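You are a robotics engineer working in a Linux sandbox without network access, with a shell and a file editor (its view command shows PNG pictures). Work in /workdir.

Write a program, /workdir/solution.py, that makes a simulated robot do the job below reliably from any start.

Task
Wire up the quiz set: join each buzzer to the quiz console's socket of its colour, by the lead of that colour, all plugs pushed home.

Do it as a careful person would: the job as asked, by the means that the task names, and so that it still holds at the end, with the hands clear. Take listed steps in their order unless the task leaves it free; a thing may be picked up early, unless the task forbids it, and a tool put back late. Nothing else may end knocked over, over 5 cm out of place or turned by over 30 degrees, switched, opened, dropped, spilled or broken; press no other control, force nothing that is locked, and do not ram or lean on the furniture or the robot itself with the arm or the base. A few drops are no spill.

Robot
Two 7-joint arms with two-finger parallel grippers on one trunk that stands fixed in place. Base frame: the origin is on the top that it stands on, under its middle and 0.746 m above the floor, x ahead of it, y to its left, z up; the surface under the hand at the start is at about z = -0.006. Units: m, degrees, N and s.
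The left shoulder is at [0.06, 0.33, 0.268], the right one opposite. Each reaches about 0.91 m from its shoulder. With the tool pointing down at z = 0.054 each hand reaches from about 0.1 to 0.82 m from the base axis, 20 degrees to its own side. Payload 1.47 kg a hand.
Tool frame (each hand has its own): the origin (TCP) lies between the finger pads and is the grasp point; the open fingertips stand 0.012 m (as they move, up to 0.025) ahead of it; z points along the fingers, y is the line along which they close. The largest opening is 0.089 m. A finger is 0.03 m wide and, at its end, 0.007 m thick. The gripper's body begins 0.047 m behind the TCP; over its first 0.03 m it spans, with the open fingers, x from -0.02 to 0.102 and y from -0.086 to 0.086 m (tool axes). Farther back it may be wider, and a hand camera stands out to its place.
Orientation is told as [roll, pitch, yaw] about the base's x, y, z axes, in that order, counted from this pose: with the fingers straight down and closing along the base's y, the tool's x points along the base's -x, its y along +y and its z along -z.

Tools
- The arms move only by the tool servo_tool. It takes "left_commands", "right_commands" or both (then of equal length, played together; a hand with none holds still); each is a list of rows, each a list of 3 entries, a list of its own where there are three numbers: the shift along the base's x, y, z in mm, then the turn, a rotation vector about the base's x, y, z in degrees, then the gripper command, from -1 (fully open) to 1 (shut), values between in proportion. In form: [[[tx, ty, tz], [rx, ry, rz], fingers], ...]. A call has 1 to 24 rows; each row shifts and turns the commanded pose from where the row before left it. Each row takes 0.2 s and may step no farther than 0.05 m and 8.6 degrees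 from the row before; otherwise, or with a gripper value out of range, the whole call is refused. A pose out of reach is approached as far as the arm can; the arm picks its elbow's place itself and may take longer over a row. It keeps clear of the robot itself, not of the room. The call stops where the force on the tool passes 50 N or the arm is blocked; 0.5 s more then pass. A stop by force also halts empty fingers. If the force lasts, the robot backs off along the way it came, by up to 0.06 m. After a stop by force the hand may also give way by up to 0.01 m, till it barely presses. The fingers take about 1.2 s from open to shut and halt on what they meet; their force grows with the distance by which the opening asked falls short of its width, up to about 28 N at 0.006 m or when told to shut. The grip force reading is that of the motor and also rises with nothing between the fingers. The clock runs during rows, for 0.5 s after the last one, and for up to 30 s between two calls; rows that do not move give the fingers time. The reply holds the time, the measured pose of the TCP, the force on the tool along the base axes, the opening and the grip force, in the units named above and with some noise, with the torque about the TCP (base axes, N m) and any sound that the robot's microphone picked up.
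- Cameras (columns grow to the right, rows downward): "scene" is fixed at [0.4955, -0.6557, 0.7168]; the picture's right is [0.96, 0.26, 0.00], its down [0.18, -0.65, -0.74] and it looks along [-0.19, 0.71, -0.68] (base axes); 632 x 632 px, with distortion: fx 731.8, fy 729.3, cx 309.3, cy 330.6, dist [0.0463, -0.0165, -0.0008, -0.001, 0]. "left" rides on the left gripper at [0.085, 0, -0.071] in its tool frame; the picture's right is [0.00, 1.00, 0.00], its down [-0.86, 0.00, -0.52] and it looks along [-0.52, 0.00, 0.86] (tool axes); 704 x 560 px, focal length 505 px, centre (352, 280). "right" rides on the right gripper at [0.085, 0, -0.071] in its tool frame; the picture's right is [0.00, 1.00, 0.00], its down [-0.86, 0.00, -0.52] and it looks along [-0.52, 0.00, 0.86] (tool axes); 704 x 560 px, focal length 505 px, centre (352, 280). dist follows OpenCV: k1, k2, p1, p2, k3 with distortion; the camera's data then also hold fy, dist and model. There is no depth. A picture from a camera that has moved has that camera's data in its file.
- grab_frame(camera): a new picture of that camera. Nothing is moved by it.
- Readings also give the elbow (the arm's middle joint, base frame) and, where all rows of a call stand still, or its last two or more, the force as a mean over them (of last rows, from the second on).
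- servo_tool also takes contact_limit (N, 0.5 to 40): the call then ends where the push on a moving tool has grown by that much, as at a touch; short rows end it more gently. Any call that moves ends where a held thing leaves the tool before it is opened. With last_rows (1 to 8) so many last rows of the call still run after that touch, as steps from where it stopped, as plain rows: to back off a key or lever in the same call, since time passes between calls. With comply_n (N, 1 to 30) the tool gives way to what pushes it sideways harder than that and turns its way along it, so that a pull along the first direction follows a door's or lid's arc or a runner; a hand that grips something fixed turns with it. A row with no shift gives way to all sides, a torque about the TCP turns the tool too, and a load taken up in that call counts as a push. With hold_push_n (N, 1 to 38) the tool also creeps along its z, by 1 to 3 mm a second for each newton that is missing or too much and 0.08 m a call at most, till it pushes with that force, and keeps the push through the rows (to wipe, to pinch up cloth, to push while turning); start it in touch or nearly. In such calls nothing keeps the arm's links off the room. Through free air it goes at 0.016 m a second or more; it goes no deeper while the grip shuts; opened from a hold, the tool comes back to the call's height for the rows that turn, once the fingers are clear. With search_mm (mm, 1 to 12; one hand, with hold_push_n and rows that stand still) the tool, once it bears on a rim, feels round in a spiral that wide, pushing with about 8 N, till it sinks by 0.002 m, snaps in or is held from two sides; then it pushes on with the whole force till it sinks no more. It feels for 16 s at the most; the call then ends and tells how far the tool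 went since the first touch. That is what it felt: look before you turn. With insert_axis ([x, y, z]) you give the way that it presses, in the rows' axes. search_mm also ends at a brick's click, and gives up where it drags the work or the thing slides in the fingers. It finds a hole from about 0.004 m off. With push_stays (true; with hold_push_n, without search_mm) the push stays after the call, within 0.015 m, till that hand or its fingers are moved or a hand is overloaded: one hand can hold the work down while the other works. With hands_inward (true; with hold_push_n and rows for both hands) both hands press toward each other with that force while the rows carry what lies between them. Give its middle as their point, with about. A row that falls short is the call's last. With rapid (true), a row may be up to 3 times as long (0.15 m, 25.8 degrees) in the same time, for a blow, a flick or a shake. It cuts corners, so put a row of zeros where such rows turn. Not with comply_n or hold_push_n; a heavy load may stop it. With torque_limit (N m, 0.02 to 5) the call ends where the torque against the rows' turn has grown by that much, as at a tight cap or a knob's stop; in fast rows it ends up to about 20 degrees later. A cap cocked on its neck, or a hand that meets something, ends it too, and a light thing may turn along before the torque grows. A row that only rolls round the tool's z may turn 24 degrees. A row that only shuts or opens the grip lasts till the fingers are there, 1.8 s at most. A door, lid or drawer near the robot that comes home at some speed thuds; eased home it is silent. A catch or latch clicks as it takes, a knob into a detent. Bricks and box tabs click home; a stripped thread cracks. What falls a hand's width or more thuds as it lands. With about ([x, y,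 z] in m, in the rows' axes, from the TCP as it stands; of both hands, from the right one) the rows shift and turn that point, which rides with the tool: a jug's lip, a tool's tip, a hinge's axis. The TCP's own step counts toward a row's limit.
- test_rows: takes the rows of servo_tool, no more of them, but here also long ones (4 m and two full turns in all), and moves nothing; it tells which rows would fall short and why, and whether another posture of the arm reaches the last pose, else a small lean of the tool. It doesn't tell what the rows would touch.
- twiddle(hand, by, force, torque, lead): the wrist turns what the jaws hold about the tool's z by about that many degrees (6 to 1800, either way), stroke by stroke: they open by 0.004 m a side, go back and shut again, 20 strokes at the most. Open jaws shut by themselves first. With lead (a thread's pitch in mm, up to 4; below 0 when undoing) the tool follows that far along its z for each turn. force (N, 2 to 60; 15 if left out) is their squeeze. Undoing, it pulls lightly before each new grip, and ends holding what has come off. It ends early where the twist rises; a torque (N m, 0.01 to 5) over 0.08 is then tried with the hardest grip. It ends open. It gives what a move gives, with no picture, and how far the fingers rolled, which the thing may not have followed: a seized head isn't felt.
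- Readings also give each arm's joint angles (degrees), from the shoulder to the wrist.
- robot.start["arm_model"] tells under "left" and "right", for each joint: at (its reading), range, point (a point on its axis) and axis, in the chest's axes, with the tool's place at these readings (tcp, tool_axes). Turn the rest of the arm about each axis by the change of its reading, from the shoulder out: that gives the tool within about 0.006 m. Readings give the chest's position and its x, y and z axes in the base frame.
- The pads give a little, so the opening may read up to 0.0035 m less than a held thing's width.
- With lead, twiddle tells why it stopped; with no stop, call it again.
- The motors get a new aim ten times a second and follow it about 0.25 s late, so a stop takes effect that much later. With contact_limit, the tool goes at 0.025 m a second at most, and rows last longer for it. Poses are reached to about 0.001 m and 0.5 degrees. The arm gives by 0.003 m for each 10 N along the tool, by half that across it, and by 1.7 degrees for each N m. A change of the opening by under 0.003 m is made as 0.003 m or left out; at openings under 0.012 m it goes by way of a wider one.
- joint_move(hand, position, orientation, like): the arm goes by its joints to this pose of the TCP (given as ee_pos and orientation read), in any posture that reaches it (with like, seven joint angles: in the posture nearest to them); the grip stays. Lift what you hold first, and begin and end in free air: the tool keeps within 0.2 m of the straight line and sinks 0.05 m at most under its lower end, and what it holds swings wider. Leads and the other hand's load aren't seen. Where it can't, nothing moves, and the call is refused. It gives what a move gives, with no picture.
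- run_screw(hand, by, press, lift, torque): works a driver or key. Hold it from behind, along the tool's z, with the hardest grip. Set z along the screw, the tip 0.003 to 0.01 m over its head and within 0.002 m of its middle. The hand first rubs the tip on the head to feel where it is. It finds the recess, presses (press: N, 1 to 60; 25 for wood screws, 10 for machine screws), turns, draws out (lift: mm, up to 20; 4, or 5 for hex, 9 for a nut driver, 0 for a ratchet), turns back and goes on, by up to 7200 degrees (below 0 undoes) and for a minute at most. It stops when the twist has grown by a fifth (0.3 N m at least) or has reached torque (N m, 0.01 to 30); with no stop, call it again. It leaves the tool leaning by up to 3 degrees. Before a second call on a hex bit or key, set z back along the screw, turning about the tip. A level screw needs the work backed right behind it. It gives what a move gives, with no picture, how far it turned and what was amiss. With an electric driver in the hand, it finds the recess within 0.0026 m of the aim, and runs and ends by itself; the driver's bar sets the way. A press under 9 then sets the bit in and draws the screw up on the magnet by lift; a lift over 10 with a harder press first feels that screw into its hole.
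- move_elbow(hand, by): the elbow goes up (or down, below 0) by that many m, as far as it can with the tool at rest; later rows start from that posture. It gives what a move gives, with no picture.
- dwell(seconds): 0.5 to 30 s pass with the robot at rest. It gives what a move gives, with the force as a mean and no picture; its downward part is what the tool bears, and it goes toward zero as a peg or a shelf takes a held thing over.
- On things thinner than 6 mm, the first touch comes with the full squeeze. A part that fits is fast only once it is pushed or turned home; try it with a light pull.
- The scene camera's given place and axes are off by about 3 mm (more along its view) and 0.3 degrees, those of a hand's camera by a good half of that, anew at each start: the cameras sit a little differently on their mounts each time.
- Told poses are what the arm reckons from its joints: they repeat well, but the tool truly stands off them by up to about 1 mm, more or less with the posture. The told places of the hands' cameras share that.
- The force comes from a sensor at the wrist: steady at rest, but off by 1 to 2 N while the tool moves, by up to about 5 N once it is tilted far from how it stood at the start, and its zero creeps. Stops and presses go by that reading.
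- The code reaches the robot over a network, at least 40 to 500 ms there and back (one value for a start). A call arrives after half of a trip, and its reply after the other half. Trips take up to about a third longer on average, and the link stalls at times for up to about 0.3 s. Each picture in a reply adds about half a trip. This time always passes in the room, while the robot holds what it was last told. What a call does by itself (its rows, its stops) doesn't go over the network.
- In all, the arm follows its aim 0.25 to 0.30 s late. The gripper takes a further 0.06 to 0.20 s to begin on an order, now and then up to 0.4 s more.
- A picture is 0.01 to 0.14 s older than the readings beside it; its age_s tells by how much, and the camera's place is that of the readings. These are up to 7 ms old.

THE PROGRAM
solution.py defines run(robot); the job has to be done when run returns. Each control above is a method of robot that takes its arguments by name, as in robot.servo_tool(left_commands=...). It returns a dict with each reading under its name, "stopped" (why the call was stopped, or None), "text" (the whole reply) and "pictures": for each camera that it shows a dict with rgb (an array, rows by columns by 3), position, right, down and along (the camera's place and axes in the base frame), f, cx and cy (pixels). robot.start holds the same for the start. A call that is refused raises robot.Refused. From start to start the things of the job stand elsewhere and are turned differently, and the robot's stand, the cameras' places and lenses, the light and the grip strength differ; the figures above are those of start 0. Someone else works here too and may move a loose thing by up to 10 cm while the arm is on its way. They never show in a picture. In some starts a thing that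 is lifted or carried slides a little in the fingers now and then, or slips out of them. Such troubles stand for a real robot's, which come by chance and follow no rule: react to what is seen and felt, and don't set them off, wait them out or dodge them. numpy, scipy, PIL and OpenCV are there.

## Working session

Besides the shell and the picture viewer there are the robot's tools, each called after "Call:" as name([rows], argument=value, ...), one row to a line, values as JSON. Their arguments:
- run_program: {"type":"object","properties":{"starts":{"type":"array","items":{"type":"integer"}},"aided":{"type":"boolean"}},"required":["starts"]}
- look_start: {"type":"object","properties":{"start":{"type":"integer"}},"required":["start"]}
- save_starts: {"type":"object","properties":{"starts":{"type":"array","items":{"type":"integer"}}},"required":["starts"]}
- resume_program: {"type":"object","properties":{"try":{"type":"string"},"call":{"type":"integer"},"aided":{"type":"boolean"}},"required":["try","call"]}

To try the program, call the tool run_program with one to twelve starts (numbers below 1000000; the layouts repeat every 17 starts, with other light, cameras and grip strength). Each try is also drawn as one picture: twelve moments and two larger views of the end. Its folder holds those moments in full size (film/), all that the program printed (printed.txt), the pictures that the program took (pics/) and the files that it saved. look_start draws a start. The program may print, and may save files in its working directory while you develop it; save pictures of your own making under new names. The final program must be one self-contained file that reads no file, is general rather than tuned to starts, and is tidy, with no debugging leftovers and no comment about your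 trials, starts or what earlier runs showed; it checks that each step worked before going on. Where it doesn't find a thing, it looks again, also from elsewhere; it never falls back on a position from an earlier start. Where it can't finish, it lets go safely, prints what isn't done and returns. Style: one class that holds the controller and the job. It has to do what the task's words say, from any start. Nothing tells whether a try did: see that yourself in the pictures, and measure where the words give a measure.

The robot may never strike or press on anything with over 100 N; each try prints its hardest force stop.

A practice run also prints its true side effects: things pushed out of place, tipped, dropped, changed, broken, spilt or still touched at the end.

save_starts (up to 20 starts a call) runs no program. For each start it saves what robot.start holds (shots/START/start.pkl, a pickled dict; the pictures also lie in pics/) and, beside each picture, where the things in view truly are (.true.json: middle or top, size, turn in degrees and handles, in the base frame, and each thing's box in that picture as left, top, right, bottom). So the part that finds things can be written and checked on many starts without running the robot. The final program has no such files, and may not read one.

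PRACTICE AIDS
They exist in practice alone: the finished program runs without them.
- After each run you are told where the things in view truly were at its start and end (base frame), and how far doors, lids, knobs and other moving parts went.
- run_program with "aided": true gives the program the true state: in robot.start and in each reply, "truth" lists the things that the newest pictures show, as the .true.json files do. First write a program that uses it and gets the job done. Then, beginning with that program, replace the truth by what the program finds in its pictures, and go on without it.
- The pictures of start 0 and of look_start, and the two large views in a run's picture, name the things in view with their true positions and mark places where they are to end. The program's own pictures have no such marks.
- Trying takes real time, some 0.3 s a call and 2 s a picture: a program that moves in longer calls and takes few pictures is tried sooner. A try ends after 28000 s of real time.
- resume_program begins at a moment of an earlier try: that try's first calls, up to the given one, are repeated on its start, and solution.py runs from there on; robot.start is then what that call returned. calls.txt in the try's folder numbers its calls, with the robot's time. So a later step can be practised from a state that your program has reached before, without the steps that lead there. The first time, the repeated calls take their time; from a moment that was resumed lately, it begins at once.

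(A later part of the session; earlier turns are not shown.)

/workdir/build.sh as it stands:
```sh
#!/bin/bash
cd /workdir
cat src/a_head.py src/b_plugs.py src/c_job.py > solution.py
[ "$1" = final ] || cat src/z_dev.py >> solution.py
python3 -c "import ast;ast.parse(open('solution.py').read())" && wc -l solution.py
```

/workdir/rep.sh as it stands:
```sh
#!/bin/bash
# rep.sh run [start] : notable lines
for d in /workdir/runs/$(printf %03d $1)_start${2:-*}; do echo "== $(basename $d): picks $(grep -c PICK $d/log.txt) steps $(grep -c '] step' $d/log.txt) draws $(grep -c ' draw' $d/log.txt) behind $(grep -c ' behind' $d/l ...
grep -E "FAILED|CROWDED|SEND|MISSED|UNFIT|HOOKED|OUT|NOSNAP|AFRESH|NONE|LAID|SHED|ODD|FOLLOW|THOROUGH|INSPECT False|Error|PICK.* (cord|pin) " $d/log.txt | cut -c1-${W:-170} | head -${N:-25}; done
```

```bash
cd /workdir && cat src/z_dev.py
```

```text
# ======================= development only =======================
import pickle, time, traceback, os, base64, zlib
np.set_printoptions(precision=1, suppress=True, linewidth=200)
RESUME = None


def _mm(x):
    return np.round(np.asarray(x, float) * 1000, 1)


def _pose(p):
    return "(%d,%d,%d|%d,%d,%d)" % (*np.round(p[:3] * 1000), *np.round(p[3:] / DEG))


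class Counter:
    def __init__(self, robot):
        self._robot, self.calls = robot, 0

    def __getattr__(self, name):
        value = getattr(self._robot, name)
        if name in ("servo_tool", "grab_frame", "move_elbow", "joint_move", "dwell", "test_rows"):
            self.calls += 1
        return value


class Dev(QuizWiring):
    n = 0
    truth = None
    peak = 0

    def log(self, *a):
        with open("log.txt", "a") as f:
            print(f"[{self.state['time_s']:.0f}s c{self.robot.calls}]", *a, file=f)

    def picture(self, camera):
        reply = self.robot.grab_frame(camera=camera)
        self.truth = reply.get("truth")
        view = make_view(reply["pictures"][camera])
        view.hand = camera
        self.n += 1
        self.last_picture = reply["pictures"][camera]
        return view

    def dump(self, kind, **more):
        pic = {k: v for k, v in self.last_picture.items() if k != "rgb"}
        pic["jpg"] = cv2.imencode(".png", self.last_picture["rgb"])[1]
        state = {k: v for k, v in self.state.items() if k not in ("pictures", "text")}
        pickle.dump(dict(picture=pic, truth=self.truth, state=state, table=self.table, seen_table=dict(self.seen_table),
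                         scale=self.scale, **more), open(f"{kind}_{self.n:03d}.pkl", "wb"))

    def keep(self):
        names = "shoulder wrist_sense opening table table_touched seen_table seen_middle scale row domes sockets console n parking tries_left".split()
        pickle.dump({k: getattr(self, k) for k in names}, open(f"job_{self.robot.calls:04d}.bin", "wb"))

    def true_plug(self, colour, front):
        best = None
        for t in self.truth or ():
            if t["name"] == colour + " plug":
                yaw, pitch = (t["yaw"] + 90) * DEG, (t["tilt"] - 90) * DEG
                axis = heading(yaw) * np.cos(pitch) + UP * np.sin(pitch)
                f = np.array(t["centre"]) + 0.005 * axis
                if best is None or np.linalg.norm(f - front) < np.linalg.norm(best[0] - front):
                    best = f, yaw, t
        return best

    def send(self, hand, steps, **options):
        ok = super().send(hand, steps, **options)
        s = self.state
        f = self.force(hand)
        self.peak = max(self.peak, np.linalg.norm(f))
        if "hold_push_n" in options:
            self.searched = (s["stopped"] or "-").split(": ", 1)[-1]
            self.searched = self.searched[:7] if "sank" in self.searched else "ODD " + self.searched[:90]
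        elif (s["stopped"] and (options.get("contact_limit") != 3 or "passed" in s["stopped"])) or s.get("heard") not in (None, "snap"):
            self.log("  SEND", hand, options, str(s["stopped"]).split(": ", 1)[-1][:70], "heard", s.get("heard"), "F", f, "w", s[hand + "_grip_width"])
        return ok

    def move(self, hand, *goals, **options):
        ok = super().move(hand, *goals, **options)
        if not ok and "contact_limit" not in options:
            self.log("  MISSED", hand, _pose(goals[-1]), "at", _pose(self.pose(hand)), np.round(self.state[hand + "_joint angles"]).astype(int),
                     [l.split("(", 1)[-1][:80] for l in self.state["text"].splitlines() if "short" in l][:1])
        return ok

    def find_row(self):
        if not RESUME:
            super().find_row()

    def find_sockets(self):
        if RESUME:
            return
        super().find_sockets()
        self.log("sockets: n %d scale %.3f table %s" % (len(self.sockets), self.scale, {h: float(_mm(z)) for h, z in self.seen_table.items()}), "row yaw %.1f" % (self.row.yaw / DEG), {h: _mm(p[:2]).round().tolist() for h, p in self.parking.items()})
        for k, s in self.sockets.items():
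            self.log("    sock", k, {h[0]: _mm(p).tolist() for h, p in s.seen.items()}, "yaw %.1f r %.2f" % (s.yaw / DEG, s.radius * 1000))

    def note_plugs(self, view):
        found = super().note_plugs(view)
        out = []
        for p in found:
            t = self.true_plug(p.colour, p.front)
            e = t and _mm((p.front - t[0]) @ turn(UP * t[1]))[:2]
            out.append(f"{p.colour[0]}({p.front[0]:.3f},{p.front[1]:.3f};{wrap(p.yaw) / DEG:.0f}|{p.sureness:.1f})"
                       + (f"BAD{e}{wrap(p.yaw - t[1]) / DEG:.0f}" if t and (abs(e).max() > 5 or abs(wrap(p.yaw - t[1])) > 8 * DEG) else ""))
        self.log(f" look#{self.n}", view.hand[0], *out)
        self.dump("table", hand=view.hand, solids=[tuple(x) for x in self.solids()], pose=self.pose(view.hand),
                  found=[(p.colour, p.front, p.yaw, p.cord) for p in found])
        return found

    def step(self, g):
        self.keep()
        self.log("step", g.hand[0], g.plug.colour, g.part, _pose(g.pose), g.socket and g.socket.box, "%.2f" % g.cost)
        super().step(g)

    def pick(self, g):
        table, plan = self.table, g.pose
        ok = super().pick(g)
        self.log(f"PICK#{self.n}", "ok" if ok else "FAILED", g.hand[0], g.plug.colour, g.part, _pose(plan), g.socket and (g.socket.box, round(g.roll / DEG)),
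                 "o%.0f c%.1f" % (g.opening * 1000, g.cost), "CROWDED" * bool(g.crowded), "dz", _mm(self.pose(g.hand)[2] - plan[2]), "w", _mm(self.state[g.hand + "_grip_width"]))
        return ok

    def draw_out(self, g):
        super().draw_out(g)
        self.log("  draw", _mm(apart(self.pose(g.hand), g.pose)))

    def shed(self, g):
        ok = super().shed(g)
        self.log("  SHED", ok)
        return ok

    def check_grip(self, g):
        prior = g.front.copy(), g.axis.copy()
        f0 = self.force(g.hand)
        ok = super().check_grip(g)
        pose = self.pose(g.hand)
        axes = tool_axes(pose)
        t = self.true_plug(g.plug.colour, pose[:3] + axes @ g.front)
        self.log(f"  grip#{self.n}", "ok" if ok[0] else "UNFIT", "HOOKED" * ok[1], "prior", _mm(prior[0]), "fit", _mm(g.front), "%.1f" % (np.arcsin(g.axis[2]) / DEG),
                 *(("true", _mm((t[0] - pose[:3]) @ axes), 90 - t[2]["tilt"]) if t else ()), "F%.0f" % np.linalg.norm(f0))
        self.dump("grip", hand=g.hand, pose=pose, prior=prior, as_seen=True, colour=g.plug.colour, width=g.width, socket=(g.socket.seen.get(g.hand), g.socket.yaw))
        return ok

    def push_in(self, g):
        self.peak = 0
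        out = super().push_in(g)
        mouth = self.aimed(g, g.socket, 0.0, g.roll)
        self.log("  push", "in" if out else "OUT", self.searched, _mm((self.pose(g.hand) - mouth)[:3] @ turn(UP * g.socket.yaw)), "snap" if self.snapped else "nosnap", "peak %.0f" % self.peak)
        return out

    def push_from_behind(self, socket, gap):
        self.peak = 0
        super().push_from_behind(socket, gap)
        self.log("  behind", socket.colour, socket.box, _mm(gap), "snap" if self.snapped else "NOSNAP", "peak %.0f" % self.peak)

    def plug_in_afresh(self, socket, gap, view):
        self.log("  AFRESH", socket.colour, socket.box, _mm(gap))
        super().plug_in_afresh(socket, gap, view)

    def inspect(self, slant):
        self.keep()
        ok = super().inspect(slant)
        self.log("INSPECT", ok)
        return ok

    def make_sure(self, socket, view):
        place = self.seen_place(socket, view.hand)
        gap = seat_gap(view, socket, place, self.scale)
        t = self.true_plug(socket.colour, place)
        self.log(f"  seat#{self.n}", socket.colour, socket.box, "NONE" if gap is None else _mm(gap), *(("true", _mm((place - t[0]) @ heading(socket.yaw))) if t else ()))
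        self.dump("seat", hand=view.hand, solids=[tuple(x) for x in self.solids()], pose=self.pose(view.hand), sockets={k: vars(s) for k, s in self.sockets.items()})
        return super().make_sure(socket, view)

    def survey(self, thorough):
        self.log("survey", "THOROUGH" * thorough)
        super().survey(thorough)

    def follow_cords(self):
        super().follow_cords()
        self.log("  FOLLOW", [(p.colour, _mm(p.front), len(p.cord)) for p in self.plugs])

    def lay_down(self, g):
        super().lay_down(g)
        self.log("  LAID", _pose(self.pose(g.hand)))


def run(robot):
    if RESUME:
        job = Dev.__new__(Dev)
        vars(job).update(pickle.loads(zlib.decompress(base64.b64decode(RESUME))), robot=Counter(robot), state=robot.start, plugs=[], setbacks=[], snapped=False)
        if "left_ee_pos" not in robot.start:
            job.state = robot.dwell(seconds=0.5)
    else:
        job = Dev(Counter(robot))
    t0 = time.time()
    try:
        job.run()
    except Exception:
        job.log(traceback.format_exc())
        print("CRASH", traceback.format_exc()[-600:])
    job.log("END real %.0f" % (time.time() - t0))
```

```bash
cd /workdir && ./build.sh dev && nproc && df -h /workdir | tail -1 && du -sh runs
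```

```text
1656 solution.py
2
/dev/vda        252G  2.1G   80G   3% /
479M	runs
```

Call:
run_program(starts=[8,9,11,12,13,14], aided=true)

```text
start 8: the program ran to its end; ended at 791 s after 433 calls; force stops 0; side effects: none; picture: runs/015_start8/film.png
truly, at the start (base frame, m): yellow lead middle [0.258, 0.277, 0.002]; yellow plug middle [0.382, 0.301, 0.005], turned -65.0 degrees; yellow plug middle [0.363, 0.367, 0.005], turned -63.0 degrees; red lead middle [0.257, 0.215, 0.001]; red plug middle [0.384, 0.181, 0.005], turned -90.0 degrees; red plug middle [0.386, 0.249, 0.005], turned -87.0 degrees; blue lead middle [0.278, 0.054, 0.002]; blue plug middle [0.39, 0.039, 0.005], turned -132.0 degrees; blue plug middle [0.389, -0.063, 0.005], turned -128.0 degrees; green lead middle [0.296, -0.313, 0.001]; green plug middle [0.445, -0.248, 0.005], turned -96.0 degrees; green plug middle [0.413, -0.4, 0.005], turned -104.0 degrees
truly, at the end (base frame, m): yellow lead middle [0.338, 0.2, 0.023]; yellow plug middle [0.454, 0.104, 0.026], turned -84.0 degrees; yellow plug middle [0.44, 0.231, 0.026], turned -84.0 degrees; red lead middle [0.341, 0.167, 0.009]; red plug middle [0.458, 0.056, 0.026], turned -84.0 degrees; red plug middle [0.425, 0.366, 0.026], turned -84.0 degrees; blue lead middle [0.374, -0.171, 0.015]; blue plug middle [0.464, 0.009, 0.026], turned -84.0 degrees; blue plug middle [0.496, -0.301, 0.026], turned -84.0 degrees; green plug middle [0.469, -0.039, 0.026], turned -84.0 degrees
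All eight plugs are home.

start 9: the program ran to its end; ended at 472 s after 281 calls; force stops 0; side effects: none; picture: runs/015_start9/film.png
truly, at the start (base frame, m): yellow lead middle [0.191, 0.092, -0.005]; yellow plug middle [0.259, 0.14, -0.001], turned -33.0 degrees; yellow plug middle [0.317, 0.182, -0.001], turned -50.0 degrees; red lead middle [0.273, -0.013, -0.005]; red plug middle [0.407, -0.013, -0.001], turned -87.0 degrees; red plug middle [0.386, 0.046, -0.001], turned -83.0 degrees; blue lead middle [0.218, -0.218, -0.006]; blue plug middle [0.327, -0.129, -0.001], turned -71.0 degrees; blue plug middle [0.358, -0.236, -0.001], turned -71.0 degrees; green lead middle [0.191, -0.504, -0.006]; green plug middle [0.238, -0.388, -0.001], turned -43.0 degrees; green plug middle [0.322, -0.435, -0.001], turned -41.0 degrees
truly, at the end (base frame, m): yellow lead middle [0.311, 0.061, 0.002]; yellow plug middle [0.436, -0.022, 0.021], turned -92.0 degrees; yellow plug middle [0.44, 0.105, 0.021], turned -92.0 degrees; red lead middle [0.322, 0.084, 0.005]; red plug middle [0.434, -0.07, 0.021], turned -92.0 degrees; red plug middle [0.444, 0.24, 0.021], turned -92.0 degrees; blue lead middle [0.311, -0.271, 0.002]; blue plug middle [0.433, -0.119, 0.021], turned -93.0 degrees; blue plug middle [0.422, -0.43, 0.021], turned -92.0 degrees; green lead middle [0.251, -0.392, -0.002]; green plug middle [0.192, -0.29, -0.001], turned -2.0 degrees; green plug middle [0.425, -0.295, 0.02], turned -92.0 degrees
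Not seen to be home: green lead at the console

start 11: the program ran to its end; ended at 455 s after 269 calls; force stops 0; side effects: none; picture: runs/015_start11/film.png
truly, at the start (base frame, m): yellow lead middle [0.226, 0.342, -0.004]; yellow plug middle [0.402, 0.298, -0.001], turned -94.0 degrees; yellow plug middle [0.298, 0.41, -0.001], turned -111.0 degrees; red lead middle [0.213, 0.201, -0.005]; red plug middle [0.309, 0.157, -0.001], turned -103.0 degrees; red plug middle [0.345, 0.159, -0.001], turned -118.0 degrees; blue lead middle [0.203, -0.123, -0.005]; blue plug middle [0.308, -0.011, -0.001], turned -54.0 degrees; blue plug middle [0.268, -0.072, -0.001], turned -27.0 degrees; green lead middle [0.278, -0.255, -0.005]; green plug middle [0.436, -0.273, -0.001], turned -108.0 degrees; green plug middle [0.354, -0.311, -0.001], turned -95.0 degrees
truly, at the end (base frame, m): yellow lead middle [0.379, 0.123, 0.019]; yellow plug middle [0.465, 0.106, 0.021], turned -89.0 degrees; yellow plug middle [0.462, 0.235, 0.021], turned -89.0 degrees; red lead middle [0.35, 0.196, 0.002]; red plug middle [0.466, 0.059, 0.021], turned -90.0 degrees; red plug middle [0.46, 0.37, 0.021], turned -89.0 degrees; blue lead middle [0.352, -0.144, 0.002]; blue plug middle [0.465, 0.011, 0.021], turned -89.0 degrees; green plug middle [0.467, -0.036, 0.021], turned -89.0 degrees
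All eight plugs are home.

start 12: the program ran to its end; ended at 494 s after 288 calls; force stops 0; side effects: none; picture: runs/015_start12/film.png
truly, at the start (base frame, m): yellow lead middle [0.272, 0.19, 0.003]; yellow plug middle [0.414, 0.196, 0.006], turned -76.0 degrees; yellow plug middle [0.374, 0.26, 0.006], turned -70.0 degrees; red lead middle [0.278, 0.101, 0.003]; red plug middle [0.349, 0.006, 0.006], turned -125.0 degrees; red plug middle [0.411, 0.042, 0.006], turned -125.0 degrees; blue lead middle [0.322, -0.186, 0.002]; blue plug middle [0.379, -0.077, 0.006], turned -41.0 degrees; blue plug middle [0.444, -0.114, 0.006], turned -44.0 degrees; green lead middle [0.305, -0.385, 0.002]; green plug middle [0.425, -0.3, 0.006], turned -71.0 degrees; green plug middle [0.421, -0.377, 0.006], turned -61.0 degrees
truly, at the end (base frame, m): yellow lead middle [0.358, 0.162, 0.01]; yellow plug middle [0.475, 0.179, 0.028], turned -91.0 degrees; red lead middle [0.356, 0.164, 0.016]; red plug middle [0.476, 0.314, 0.028], turned -90.0 degrees; blue lead middle [0.357, -0.196, 0.011]; blue plug middle [0.471, -0.356, 0.028], turned -91.0 degrees; green lead middle [0.344, -0.159, 0.01]; green plug middle [0.474, -0.092, 0.028], turned -90.0 degrees; green plug middle [0.473, -0.221, 0.028], turned -90.0 degrees
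All eight plugs are home.

start 13: the program ran to its end; ended at 561 s after 310 calls; force stops 0; side effects: none; picture: runs/015_start13/film.png
truly, at the start (base frame, m): yellow lead middle [0.251, 0.203, -0.002]; yellow plug middle [0.372, 0.256, 0.001], turned -52.0 degrees; yellow plug middle [0.329, 0.311, 0.001], turned -51.0 degrees; red lead middle [0.205, 0.113, -0.003]; red plug middle [0.318, 0.044, 0.001], turned -106.0 degrees; red plug middle [0.336, 0.112, 0.001], turned -106.0 degrees; blue lead middle [0.206, -0.091, -0.004]; blue plug middle [0.356, -0.058, 0.001], turned -87.0 degrees; blue plug middle [0.313, -0.151, 0.001], turned -102.0 degrees; green lead middle [0.235, -0.284, -0.004]; green plug middle [0.339, -0.264, 0.001], turned -100.0 degrees; green plug middle [0.383, -0.324, 0.001], turned -97.0 degrees
truly, at the end (base frame, m): yellow lead middle [0.322, 0.163, 0.004]; yellow plug middle [0.456, 0.092, 0.022], turned -86.0 degrees; yellow plug middle [0.444, 0.221, 0.022], turned -85.0 degrees; red lead middle [0.331, 0.192, 0.005]; red plug middle [0.46, 0.045, 0.022], turned -85.0 degrees; red plug middle [0.433, 0.355, 0.022], turned -85.0 degrees; blue lead middle [0.359, -0.163, 0.005]; blue plug middle [0.463, -0.002, 0.022], turned -85.0 degrees; blue plug middle [0.487, -0.312, 0.022], turned -86.0 degrees; green lead middle [0.343, -0.123, 0.005]; green plug middle [0.467, -0.049, 0.022], turned -85.0 degrees; green plug middle [0.477, -0.178, 0.022], turned -85.0 degrees
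All eight plugs are home.

start 14: the program ran to its end; ended at 525 s after 311 calls; force stops 0; side effects: none; picture: runs/015_start14/film.png
truly, at the start (base frame, m): yellow lead middle [0.332, 0.441, -0.006]; yellow plug middle [0.375, 0.289, -0.002], turned -165.0 degrees; yellow plug middle [0.379, 0.369, -0.002], turned 178.0 degrees; red lead middle [0.3, 0.144, -0.004]; red plug middle [0.426, 0.058, -0.002], turned -112.0 degrees; red plug middle [0.435, 0.193, -0.002], turned -84.0 degrees; blue lead middle [0.26, 0.035, -0.006]; blue plug middle [0.403, 0.002, -0.002], turned -102.0 degrees; blue plug middle [0.326, -0.082, -0.002], turned -141.0 degrees; green lead middle [0.142, -0.183, -0.006]; green plug middle [0.296, -0.184, -0.002], turned -94.0 degrees; green plug middle [0.234, -0.209, -0.002], turned -85.0 degrees
truly, at the end (base frame, m): yellow lead middle [0.351, 0.211, 0.001]; yellow plug middle [0.486, 0.259, 0.019], turned -97.0 degrees; red lead middle [0.367, 0.247, 0.002]; red plug middle [0.502, 0.393, 0.02], turned -97.0 degrees; blue lead middle [0.33, -0.103, 0.004]; blue plug middle [0.424, -0.272, 0.019], turned -97.0 degrees; green lead middle [0.345, -0.09, 0.008]; green plug middle [0.439, -0.138, 0.02], turned -97.0 degrees
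All eight plugs are home.
```

```bash
cd /workdir && N=40 ./rep.sh 15; tail -40 runs/015_start9/log.txt | cut -c1-200
```

```text
== 015_start11: picks 9 steps 15 draws 3 behind 2 surveys 1 [455s c269] END real 501
[277s c169] PICK#27 FAILED l red pin (365,149,18|0,0,-28) None o14 c2.8  dz 3.5 w 13.5
== 015_start12: picks 10 steps 13 draws 3 behind 2 surveys 1 [494s c288] END real 581
[256s c146] PICK#24 ok l red cord (281,16,25|0,0,-14) None o20 c2.8  dz 0.1 w 5.9
[274s c152]   LAID (209,12,120|0,0,9)
[412s c241] PICK#33 ok l blue cord (401,-126,25|0,0,25) None o20 c2.9  dz 0.0 w 5.9
[430s c247]   LAID (356,-171,120|0,0,10)
== 015_start13: picks 10 steps 15 draws 2 behind 4 surveys 1 [561s c310] END real 595
[317s c176] PICK#26 FAILED r blue barrel (307,-150,20|0,0,319) ('buzzer', 0) o20 c1.2  dz 2.4 w 19.5
[456s c251] PICK#36 ok l yellow cord (337,232,20|0,0,29) None o20 c2.7  dz 0.5 w 3.6
[476s c257]   LAID (298,189,113|0,0,17)
== 015_start14: picks 10 steps 12 draws 3 behind 4 surveys 1 [525s c311] END real 621
[288s c164] PICK#24 ok r green pin (259,-208,17|0,0,365) None o14 c2.5  dz 0.1 w 5.9
[310s c170]   LAID (397,-144,112|0,0,353)
[374s c215] PICK#29 ok r green pin (344,-193,16|0,0,333) None o20 c2.5  dz 0.4 w 5.9
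[393s c221]   LAID (392,-175,112|0,0,353)
== 015_start8: picks 21 steps 25 draws 5 behind 4 surveys 1 [791s c433] END real 929
[264s c156]   grip#24 ok HOOKED prior [-17.7  -0.3  17.8] fit [-18.6  -0.8  17.7] -0.1 true [-20.2  -0.6  18.9] 0 F1
[271s c157]   SHED True
[385s c222] PICK#31 ok l red cord (370,87,24|0,0,54) None o20 c3.0  dz 0.1 w 3.5
[396s c224]   SEND left {'contact_limit': 9} the force on the tool changed by as much as was asked; the commanded p heard None F [ 2.3  5.9 -1.2] w 0.0035
[406s c229]   LAID (370,87,118|0,0,54)
[427s c239] PICK#33 ok r red cord (369,82,24|0,0,394) None o20 c3.1  dz 0.7 w 3.5
[446s c245]   LAID (303,66,118|0,0,439)
[502s c269] PICK#37 FAILED r blue barrel (375,-61,24|0,0,354) ('buzzer', 0) o20 c4.6 CROWDED dz 3.7 w 19.8
[515s c278] PICK#39 FAILED r blue barrel (372,-63,24|0,0,354) ('buzzer', 0) o20 c5.0 CROWDED dz 3.4 w 19.8
[529s c287] PICK#41 FAILED r blue barrel (375,-64,24|0,0,354) ('buzzer', 0) o20 c5.4 CROWDED dz 3.6 w 19.8
[543s c296] PICK#43 FAILED r blue barrel (368,-61,24|0,0,354) ('buzzer', 0) o20 c5.8 CROWDED dz 3.6 w 19.8
[557s c305] PICK#45 FAILED r blue barrel (364,-61,24|0,0,354) ('buzzer', 0) o20 c6.3 CROWDED dz 3.6 w 19.8
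[571s c314] PICK#47 FAILED r blue barrel (368,-64,24|0,0,354) ('buzzer', 0) o20 c6.6 CROWDED dz 3.6 w 19.8
[598s c329] PICK#51 FAILED l blue barrel (361,-61,24|0,0,-5) ('buzzer', -28) o20 c6.4 CROWDED dz 3.5 w 20.5
[612s c338] PICK#53 FAILED l blue barrel (364,-64,24|0,0,-6) ('buzzer', -28) o20 c6.9 CROWDED dz 3.9 w 20.5
[626s c347] PICK#55 FAILED l blue barrel (360,-64,24|0,0,-5) ('buzzer', -28) o20 c7.2 CROWDED dz 3.6 w 20.5
[646s c357] PICK#57 FAILED r blue barrel (372,-66,24|0,0,354) ('buzzer', 0) o20 c7.1 CROWDED dz 3.8 w 19.8
[673s c371] PICK#60 ok l blue cord (266,-98,24|0,0,5) None o20 c5.1  dz 0.5 w 3.5
[694s c377]   LAID (135,-145,119|0,0,5)
== 015_start9: picks 7 steps 10 draws 0 behind 2 surveys 4 [472s c281] END real 447
[367s c235] survey THOROUGH
[252s c166]  look#25 l y(0.337,0.073;-3|2.3)
[252s c166] step l yellow barrel (317,74,17|0,0,-3) console 0.79
[255s c168]  look#26 l y(0.338,0.072;-3|2.1)
[264s c173] PICK#26 ok l yellow barrel (317,73,17|0,0,-3) ('console', 0) o27 c0.7  dz 0.5 w 14.3
[268s c175]   grip#27 ok  prior [-20.7  -0.5  19.4] fit [-19.8   0.2  19.6] 0.5 true [-18.6   0.9  19.2] 0 F0
[281s c184]   push in it sank [28.6  0.3  0.7] snap peak 14
[284s c186] step r blue cord (281,-147,17|0,0,368) None 2.75
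[298s c190]  look#28 r b(0.342,-0.120;62|2.1)
[298s c190] step r blue pin (350,-103,17|0,0,62) None 2.79
[309s c194]  look#29 r b(0.343,-0.120;62|2.0)
[309s c194] step l blue barrel (334,-138,17|0,0,62) console 0.95
[316s c197]  look#30 l b(0.343,-0.118;62|2.1)
[324s c202] PICK#30 ok l blue barrel (334,-137,17|0,0,62) ('console', 0) o27 c0.8  dz 0.4 w 14.3
[329s c204]   grip#31 ok  prior [-20.7   0.2  19.4] fit [-20.6  -0.1  19.7] 0.7 true [-19.7   0.5  18.8] 0 F0
[346s c217]   push in it sank [19.6  0.3  0.7] nosnap peak 25
[349s c220]   seat#32 blue console 9.4 true 10.9
[367s c235]   behind blue console 9.4 snap peak 24
[367s c235] survey THOROUGH
[373s c238]  look#33 r
[385s c242]  look#34 r
[391s c245]  look#35 l
[400s c248]  look#36 r
[408s c251]  look#37 l
[416s c254]  look#38 r
[419s c256]  look#39 r
[419s c256] survey 
[426s c259]  look#40 l
[432s c262]  look#41 r g(0.193,-0.288;87|1.7)
[432s c262] survey 
[440s c265]  look#42 l
[446s c268]  look#43 r g(0.192,-0.288;89|1.8)
[457s c271]   seat#44 blue buzzer 0.4 true -0.5
[459s c273]   seat#45 green buzzer 1.4 true 0.1
[465s c276]   seat#46 blue console 0.0 true 1.9
[465s c276]   seat#46 red console 1.1 true 2.7
[465s c276]   seat#46 yellow console 0.1 true 2.2
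[467s c278]   seat#47 yellow buzzer 0.1 true 2.3
[469s c280]   seat#48 red buzzer 0.2 true 3.5
[469s c280] INSPECT True
[472s c281] END real 447
```

View /workdir/runs/015_start9/film.png

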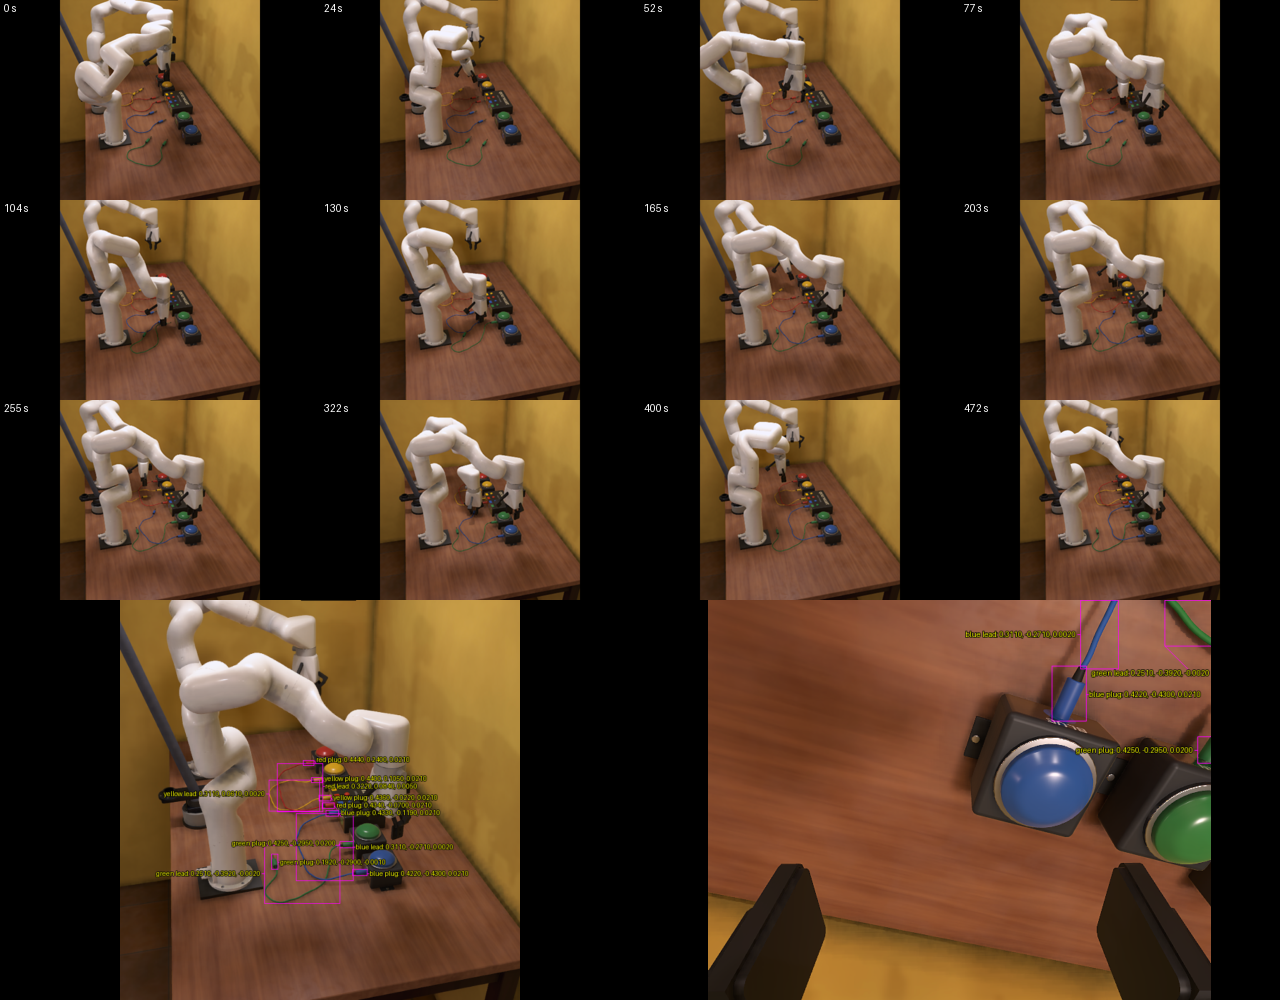

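```bash
cd /workdir && sed -n '/c245/,/c377/p' runs/015_start8/log.txt | cut -c1-170 | head -70; cat showpk.py; python3 showpk.py view/a.png 2 1.0 15.8:36 15.8:37 15.8:31 15.8:60
```

```text
[446s c245]   LAID (303,66,118|0,0,439)
[448s c247]  look#34 r r(0.372,0.126;28|1.9)
[448s c247] step r red barrel (354,116,24|0,0,388) console 1.23
[453s c250]  look#35 r r(0.373,0.124;30|1.9)
[463s c255] PICK#35 ok r red barrel (355,114,24|0,0,390) ('console', 0) o26 c1.2  dz -0.1 w 14.1
[467s c256]   draw 59.7
[471s c258]   grip#36 ok  prior [-20.2  -0.9  15.7] fit [-19.   -1.   16.1] 5.0 true [-17.4   0.9  19.1] 5 F0
[490s c262]   push in it sank [27.8  0.   0.5] snap peak 1
[493s c264] step r blue barrel (374,-61,24|0,0,350) buzzer 4.56
[495s c266]  look#37 r b(0.392,-0.064;-6|2.1)
[502s c269] PICK#37 FAILED r blue barrel (375,-61,24|0,0,354) ('buzzer', 0) o20 c4.6 CROWDED dz 3.7 w 19.8
[506s c273]  look#38 r b(0.393,-0.065;-6|2.1)
[506s c273] step r blue barrel (375,-64,24|0,0,354) buzzer 5.09
[508s c275]  look#39 r b(0.392,-0.065;-6|2.1)
[515s c278] PICK#39 FAILED r blue barrel (372,-63,24|0,0,354) ('buzzer', 0) o20 c5.0 CROWDED dz 3.4 w 19.8
[520s c282]  look#40 r b(0.392,-0.065;-6|2.1)
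[520s c282] step r blue barrel (368,-61,24|0,0,354) buzzer 5.46
[522s c284]  look#41 r b(0.393,-0.065;-6|2.1)
[529s c287] PICK#41 FAILED r blue barrel (375,-64,24|0,0,354) ('buzzer', 0) o20 c5.4 CROWDED dz 3.6 w 19.8
[533s c291]  look#42 r b(0.392,-0.065;-6|2.1)
[533s c291] step r blue barrel (368,-61,24|0,0,354) buzzer 5.76
[536s c293]  look#43 r b(0.392,-0.065;-6|2.1)
[543s c296] PICK#43 FAILED r blue barrel (368,-61,24|0,0,354) ('buzzer', 0) o20 c5.8 CROWDED dz 3.6 w 19.8
[547s c300]  look#44 r b(0.392,-0.065;-6|2.1)
[547s c300] step r blue barrel (364,-60,24|0,0,354) buzzer 6.27
[550s c302]  look#45 r b(0.392,-0.065;-6|2.0)
[557s c305] PICK#45 FAILED r blue barrel (364,-61,24|0,0,354) ('buzzer', 0) o20 c6.3 CROWDED dz 3.6 w 19.8
[561s c309]  look#46 r b(0.392,-0.065;-6|2.0)
[561s c309] step r blue barrel (368,-64,24|0,0,354) buzzer 6.64
[564s c311]  look#47 r b(0.392,-0.065;-6|2.1)
[571s c314] PICK#47 FAILED r blue barrel (368,-64,24|0,0,354) ('buzzer', 0) o20 c6.6 CROWDED dz 3.6 w 19.8
[575s c318]  look#48 r b(0.392,-0.066;-6|2.1)
[575s c318] step l blue barrel (372,-66,24|0,0,-6) buzzer 6.51
[591s c326]  look#51 l b(0.389,-0.065;-5|2.2)
[598s c329] PICK#51 FAILED l blue barrel (361,-61,24|0,0,-5) ('buzzer', -28) o20 c6.4 CROWDED dz 3.5 w 20.5
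[602s c333]  look#52 l b(0.389,-0.065;-6|2.2)
[602s c333] step l blue barrel (364,-64,24|0,0,-6) buzzer 6.88
[605s c335]  look#53 l b(0.388,-0.065;-6|2.2)
[612s c338] PICK#53 FAILED l blue barrel (364,-64,24|0,0,-6) ('buzzer', -28) o20 c6.9 CROWDED dz 3.9 w 20.5
[616s c342]  look#54 l b(0.389,-0.065;-5|2.1)
[616s c342] step l blue barrel (361,-64,24|0,0,-5) buzzer 7.22
[619s c344]  look#55 l b(0.388,-0.065;-5|2.1)
[626s c347] PICK#55 FAILED l blue barrel (360,-64,24|0,0,-5) ('buzzer', -28) o20 c7.2 CROWDED dz 3.6 w 20.5
[630s c351]  look#56 l b(0.389,-0.065;-5|2.1)
[630s c351] step r blue barrel (371,-65,24|0,0,355) buzzer 7.21
[639s c354]  look#57 r b(0.392,-0.067;-6|2.1)
[646s c357] PICK#57 FAILED r blue barrel (372,-66,24|0,0,354) ('buzzer', 0) o20 c7.1 CROWDED dz 3.8 w 19.8
[650s c361]  look#58 r b(0.392,-0.067;-6|2.1)
[650s c361] step l blue cord (321,-69,24|0,0,28) None 8.13
[659s c364]  look#59 l b(0.389,-0.067;-6|2.2)
[659s c364] step l blue cord (267,-98,24|0,0,6) None 5.14
[662s c366]  look#60 l b(0.388,-0.066;-6|2.3)
[673s c371] PICK#60 ok l blue cord (266,-98,24|0,0,5) None o20 c5.1  dz 0.5 w 3.5
[677s c372]   draw 60.3
[694s c377]   LAID (135,-145,119|0,0,5)
import sys,pickle,cv2,numpy as np
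from PIL import Image
# showpk.py out.png cols scale run:n ...
out,cols,sc=sys.argv[1],int(sys.argv[2]),float(sys.argv[3])
import glob
ims=[]
for a in sys.argv[4:]:
    r,n=a.split(':')
    f=glob.glob(f"runs/{int(r.split(chr(46))[0]):03d}_start{(r.split(chr(46))+[chr(42)])[1]}/*_{int(n):03d}.pkl")[0]
    d=pickle.load(open(f,'rb'))
    im=cv2.imdecode(d['picture']['jpg'],1)
    im=cv2.resize(im,None,fx=sc,fy=sc,interpolation=cv2.INTER_AREA if sc<1 else cv2.INTER_CUBIC)
    cv2.putText(im,a,(3,14),0,0.5,(255,255,255),1)
    ims.append(im)
while len(ims)%cols: ims.append(ims[0]*0)
Image.fromarray(np.vstack([np.hstack(ims[i:i+cols]) for i in range(0,len(ims),cols)])).save(out)
```

View /workdir/view/a.png

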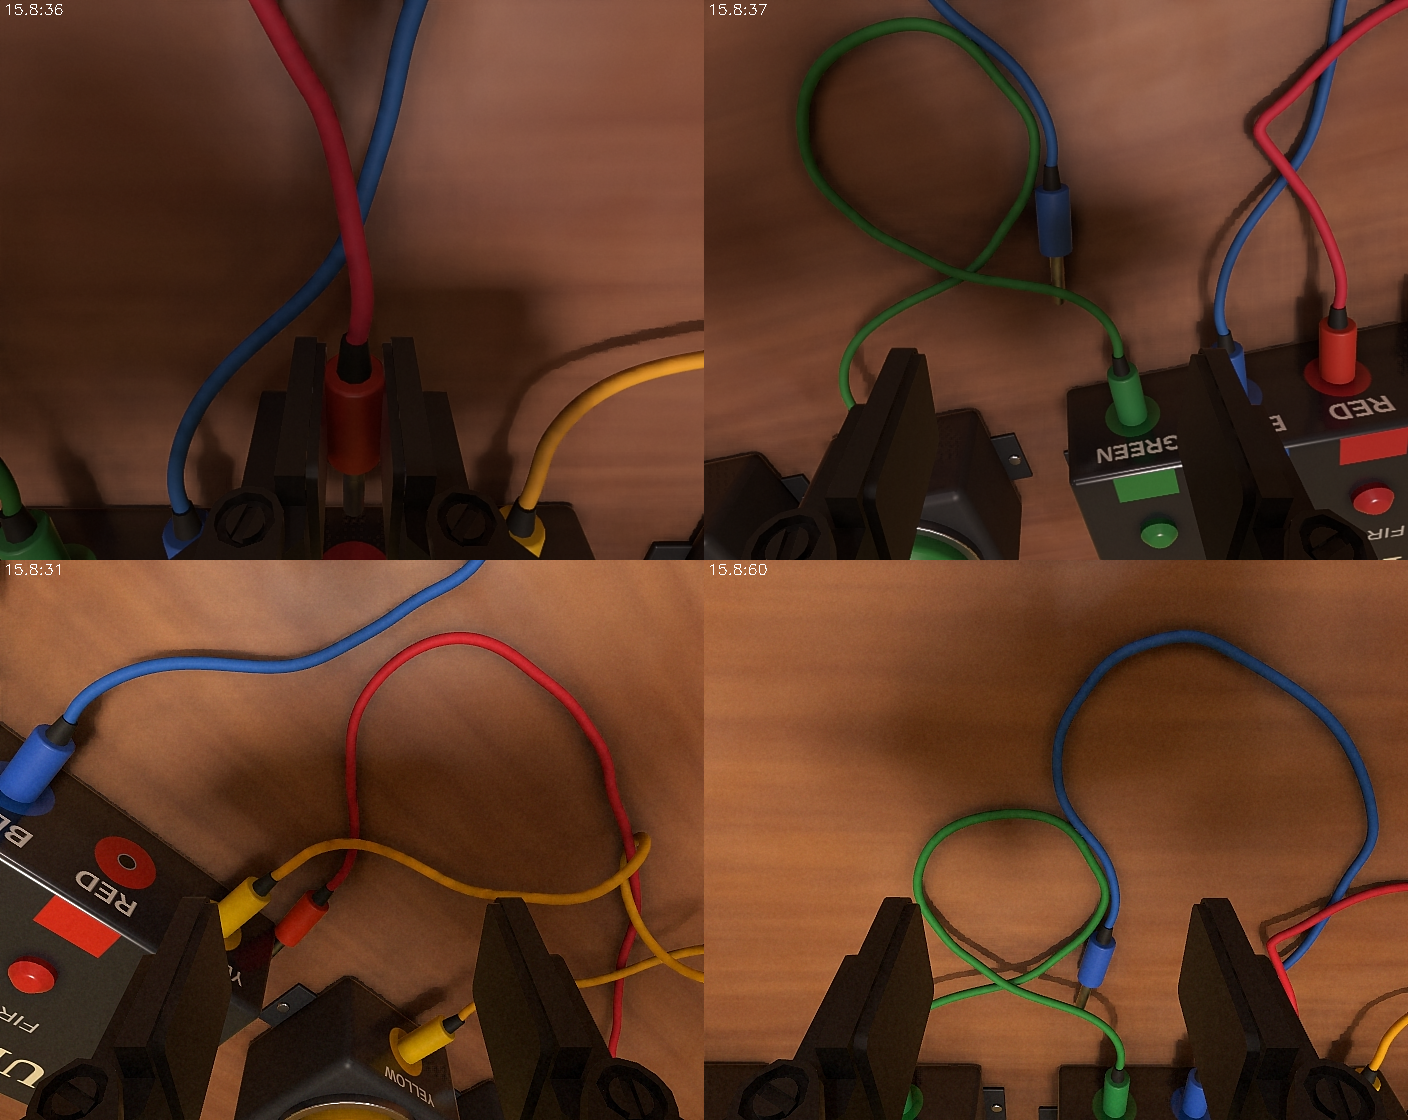

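```bash
cd /workdir && cp -r src src_015 && cat ed.py && cat mkresume.py && cat t_plan.py && cat off.py && python3 showpk.py view/a.png 2 0.9 15.9:41 15.9:43 15.9:39 15.9:38; sed -n 1,40p runs/015_start9/log.txt | cut -c1-200
```

```text
class Ed:
    def __init__(s,p): s.p='/workdir/src/'+p; s.s=open(s.p).read()
    def rep(s,a,b,new):
        i=s.s.index(a); j=s.s.index(b,i); s.s=s.s[:i]+new+s.s[j:]
    def sub(s,a,b,n=1):
        assert s.s.count(a)>=1,a
        assert n==0 or s.s.count(a)==n,(a,s.s.count(a))
        s.s=s.s.replace(a,b)
    def save(s): open(s.p,'w').write(s.s)
import sys,glob,base64,zlib,os
# mkresume.py run start call : dev build that resumes from job_<call>.bin
f=f'/workdir/runs/{int(sys.argv[1]):03d}_start{sys.argv[2]}/job_{int(sys.argv[3]):04d}.bin'
os.system('/workdir/build.sh dev')
s=open('/workdir/solution.py').read().replace('RESUME = None','RESUME = %r'%base64.b64encode(zlib.compress(open(f,'rb').read())).decode())
open('/workdir/solution.py','w').write(s)
# t_plan.py RUN.START:n jobcall : plan from a dumped picture
from off import *
import time
a=sys.argv[1]; d,v=load(a); r=a.split(':')[0].split('.')
jobs=sorted(glob.glob(f"runs/{int(r[0]):03d}_start{r[1]}/job_*.bin")); jb=[f for f in jobs if int(f[-8:-4])<=int(sys.argv[2])][-1]
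j=S.QuizWiring.__new__(S.QuizWiring); vars(j).update(pickle.load(open(jb,'rb')),state=d['state'],plugs=[],setbacks=[])
t=time.time(); f=j.note_plugs(v); print([(p.colour,p.front.round(3),round(p.yaw/S.DEG)) for p in f],'%.1fs'%(time.time()-t))
for p in f:
    t=time.time(); g=j.plan([p])
    print(p.colour,g and (g.hand,g.part,(g.pose[:3]*1000).round(),(g.pose[3:]/S.DEG).round(),g.socket and g.socket.box,round(g.cost,2),g.crowded),'%.1fs'%(time.time()-t))
    if g and not g.socket:
        t=time.time(); q=j.resting_place(g); print('  rest',(q[:3]*1000).round(),(q[3:]/S.DEG).round(),'%.1fs'%(time.time()-t))
"""offline harness: rebuild a view from a table_NNN.pkl"""
import pickle,glob,cv2,numpy as np,importlib.util,sys
from PIL import Image
spec=importlib.util.spec_from_loader('S',None); S=importlib.util.module_from_spec(spec)
exec(''.join(open('/workdir/src/'+f).read() for f in ('a_head.py','b_plugs.py','c_job.py')),S.__dict__)
def load(a):
    r,n=a.split(':')
    f=glob.glob(f"/workdir/runs/{int(r.split(chr(46))[0]):03d}_start{(r.split(chr(46))+[chr(42)])[1]}/*_{int(n):03d}.pkl")[0]
    d=pickle.load(open(f,'rb'))
    d['picture']['rgb']=cv2.imdecode(d['picture']['jpg'],1)
    v=S.make_view(d['picture']); v.hand=d['hand']
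    return d,v
def table(a):
    d,v=load(a)
    j=S.QuizWiring.__new__(S.QuizWiring)
    j.state=d['state']; j.table=d['table']; j.seen_table=d['seen_table']; j.scale=d['scale']
    j.pose=lambda h:d['pose']; j.solids=lambda:d['solids']
    j.read_table(v)
    return d,v,j
def draw(v,pts,im,c=(255,255,255),closed=False):
    cv2.polylines(im,[np.int32(np.round(S.project(v,np.asarray(pts))*16))],closed,c,1,cv2.LINE_AA,4)
[25s c16] sockets: n 8 scale 1.034 table {'right': -6.4, 'left': -9.5} row yaw -2.1 {'left': [471.0, 417.0], 'right': [440.0, -508.0]}
[25s c16]     sock ('green', 'buzzer') {'r': [430.1, -295.5, 22.6]} yaw -2.0 r 13.81
[25s c16]     sock ('blue', 'buzzer') {'r': [426.5, -431.1, 22.2]} yaw -2.0 r 13.93
[25s c16]     sock ('red', 'console') {'l': [441.7, -71.7, 19.4]} yaw -2.1 r 13.83
[25s c16]     sock ('yellow', 'console') {'l': [443.4, -23.1, 19.3]} yaw -2.1 r 13.79
[25s c16]     sock ('green', 'console') {'l': [438.1, -169.1, 19.7]} yaw -2.1 r 13.74
[25s c16]     sock ('blue', 'console') {'l': [439.9, -120.5, 19.6]} yaw -2.1 r 13.81
[25s c16]     sock ('red', 'buzzer') {'r': [448.0, 238.0, 22.9]} yaw -1.5 r 13.78
[25s c16]     sock ('yellow', 'buzzer') {'r': [444.8, 103.3, 22.5]} yaw -1.6 r 13.83
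[25s c16] survey 
[33s c19]  look#7 l r(0.392,0.046;7|2.1) y(0.322,0.184;40|2.4) y(0.263,0.142;55|2.3)
[40s c22]  look#8 r r(0.412,-0.014;3|2.1) r(0.390,0.045;8|2.0) y(0.260,0.142;57|2.2) y(0.319,0.183;41|1.5) b(0.363,-0.236;19|2.0) b(0.332,-0.129;19|2.0)
[52s c26]  look#9 r g(0.242,-0.387;46|2.1) g(0.326,-0.432;50|2.0) b(0.363,-0.236;19|2.1) b(0.332,-0.130;20|2.0)
[52s c26] step l red barrel (391,-15,18|0,0,3) console 0.76
[58s c29]  look#10 l r(0.414,-0.014;3|2.1) r(0.392,0.046;7|2.1)
[66s c34] PICK#10 ok l red barrel (393,-15,18|0,0,3) ('console', 0) o27 c0.6  dz -0.2 w 14.3
[70s c36]   grip#11 ok  prior [-20.7   0.   19.8] fit [-20.5  -0.2  20. ] -0.1 true [-19.5   0.5  19.1] 0 F0
[84s c46]   push in it sank [27.2  0.1  0.2] snap peak 13
[87s c48] step r green barrel (312,-448,17|0,0,50) buzzer 1.01
[92s c51]  look#12 r g(0.242,-0.386;47|2.1) g(0.326,-0.432;49|1.9)
[100s c56] PICK#12 ok r green barrel (312,-448,17|0,0,49) ('buzzer', 0) o27 c1.0  dz 0.4 w 14.3
[104s c58]   grip#13 ok  prior [-20.7   0.   16.5] fit [-21.6  -0.9  16.7] -0.6 true [-20.8  -0.2  19.2] 0 F0
[123s c73]   push in it sank [31.2 -0.4 -1.3] snap peak 23
[126s c75] step r blue barrel (344,-243,17|0,0,19) buzzer 0.93
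[127s c77]  look#14 r b(0.332,-0.129;19|2.1) b(0.363,-0.236;19|2.0)
[136s c82] PICK#14 ok r blue barrel (344,-242,17|0,0,19) ('buzzer', 0) o27 c0.9  dz -0.1 w 14.3
[140s c84]   grip#15 ok  prior [-20.7  -0.9  16.5] fit [-22.9  -1.   17. ] -1.9 true [-21.8   0.1  18.1] -1 F0
[155s c95]   push in it sank [31.9  0.2 -1. ] snap peak 23
[158s c97] step l yellow barrel (304,170,17|0,0,41) buzzer 1.02
[167s c104]  look#18 l y(0.322,0.185;40|2.2) y(0.263,0.144;57|1.6)
[176s c109] PICK#18 ok l yellow barrel (307,172,17|0,0,40) ('buzzer', 0) o27 c0.8  dz 0.4 w 14.3
[180s c111]   grip#19 ok  prior [-20.7  -0.2  19.5] fit [-19.7  -0.1  19.9] 0.2 true [-18.6   0.1  19.3] 0 F0
[195s c122]   push in it sank [28.1  0.3  0.3] snap peak 17
[198s c124] step l red barrel (372,43,17|0,0,7) buzzer 0.70
[203s c130]  look#22 l r(0.392,0.046;7|2.1) y(0.314,0.100;20|1.0)
[212s c135] PICK#22 ok l red barrel (372,44,17|0,0,7) ('buzzer', 0) o27 c0.7  dz 0.1 w 14.3
[216s c137]   grip#23 ok  prior [-20.7  -0.1  19.6] fit [-20.2  -0.5  20. ] -0.1 true [-18.8  -0.4  18.6] 0 F0
[231s c148]   push in it sank [19.   0.2  0.1] nosnap peak 24
[234s c151]   seat#24 red buzzer 9.4 true 12.5
[250s c164]   behind red buzzer 9.4 snap peak 18
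```

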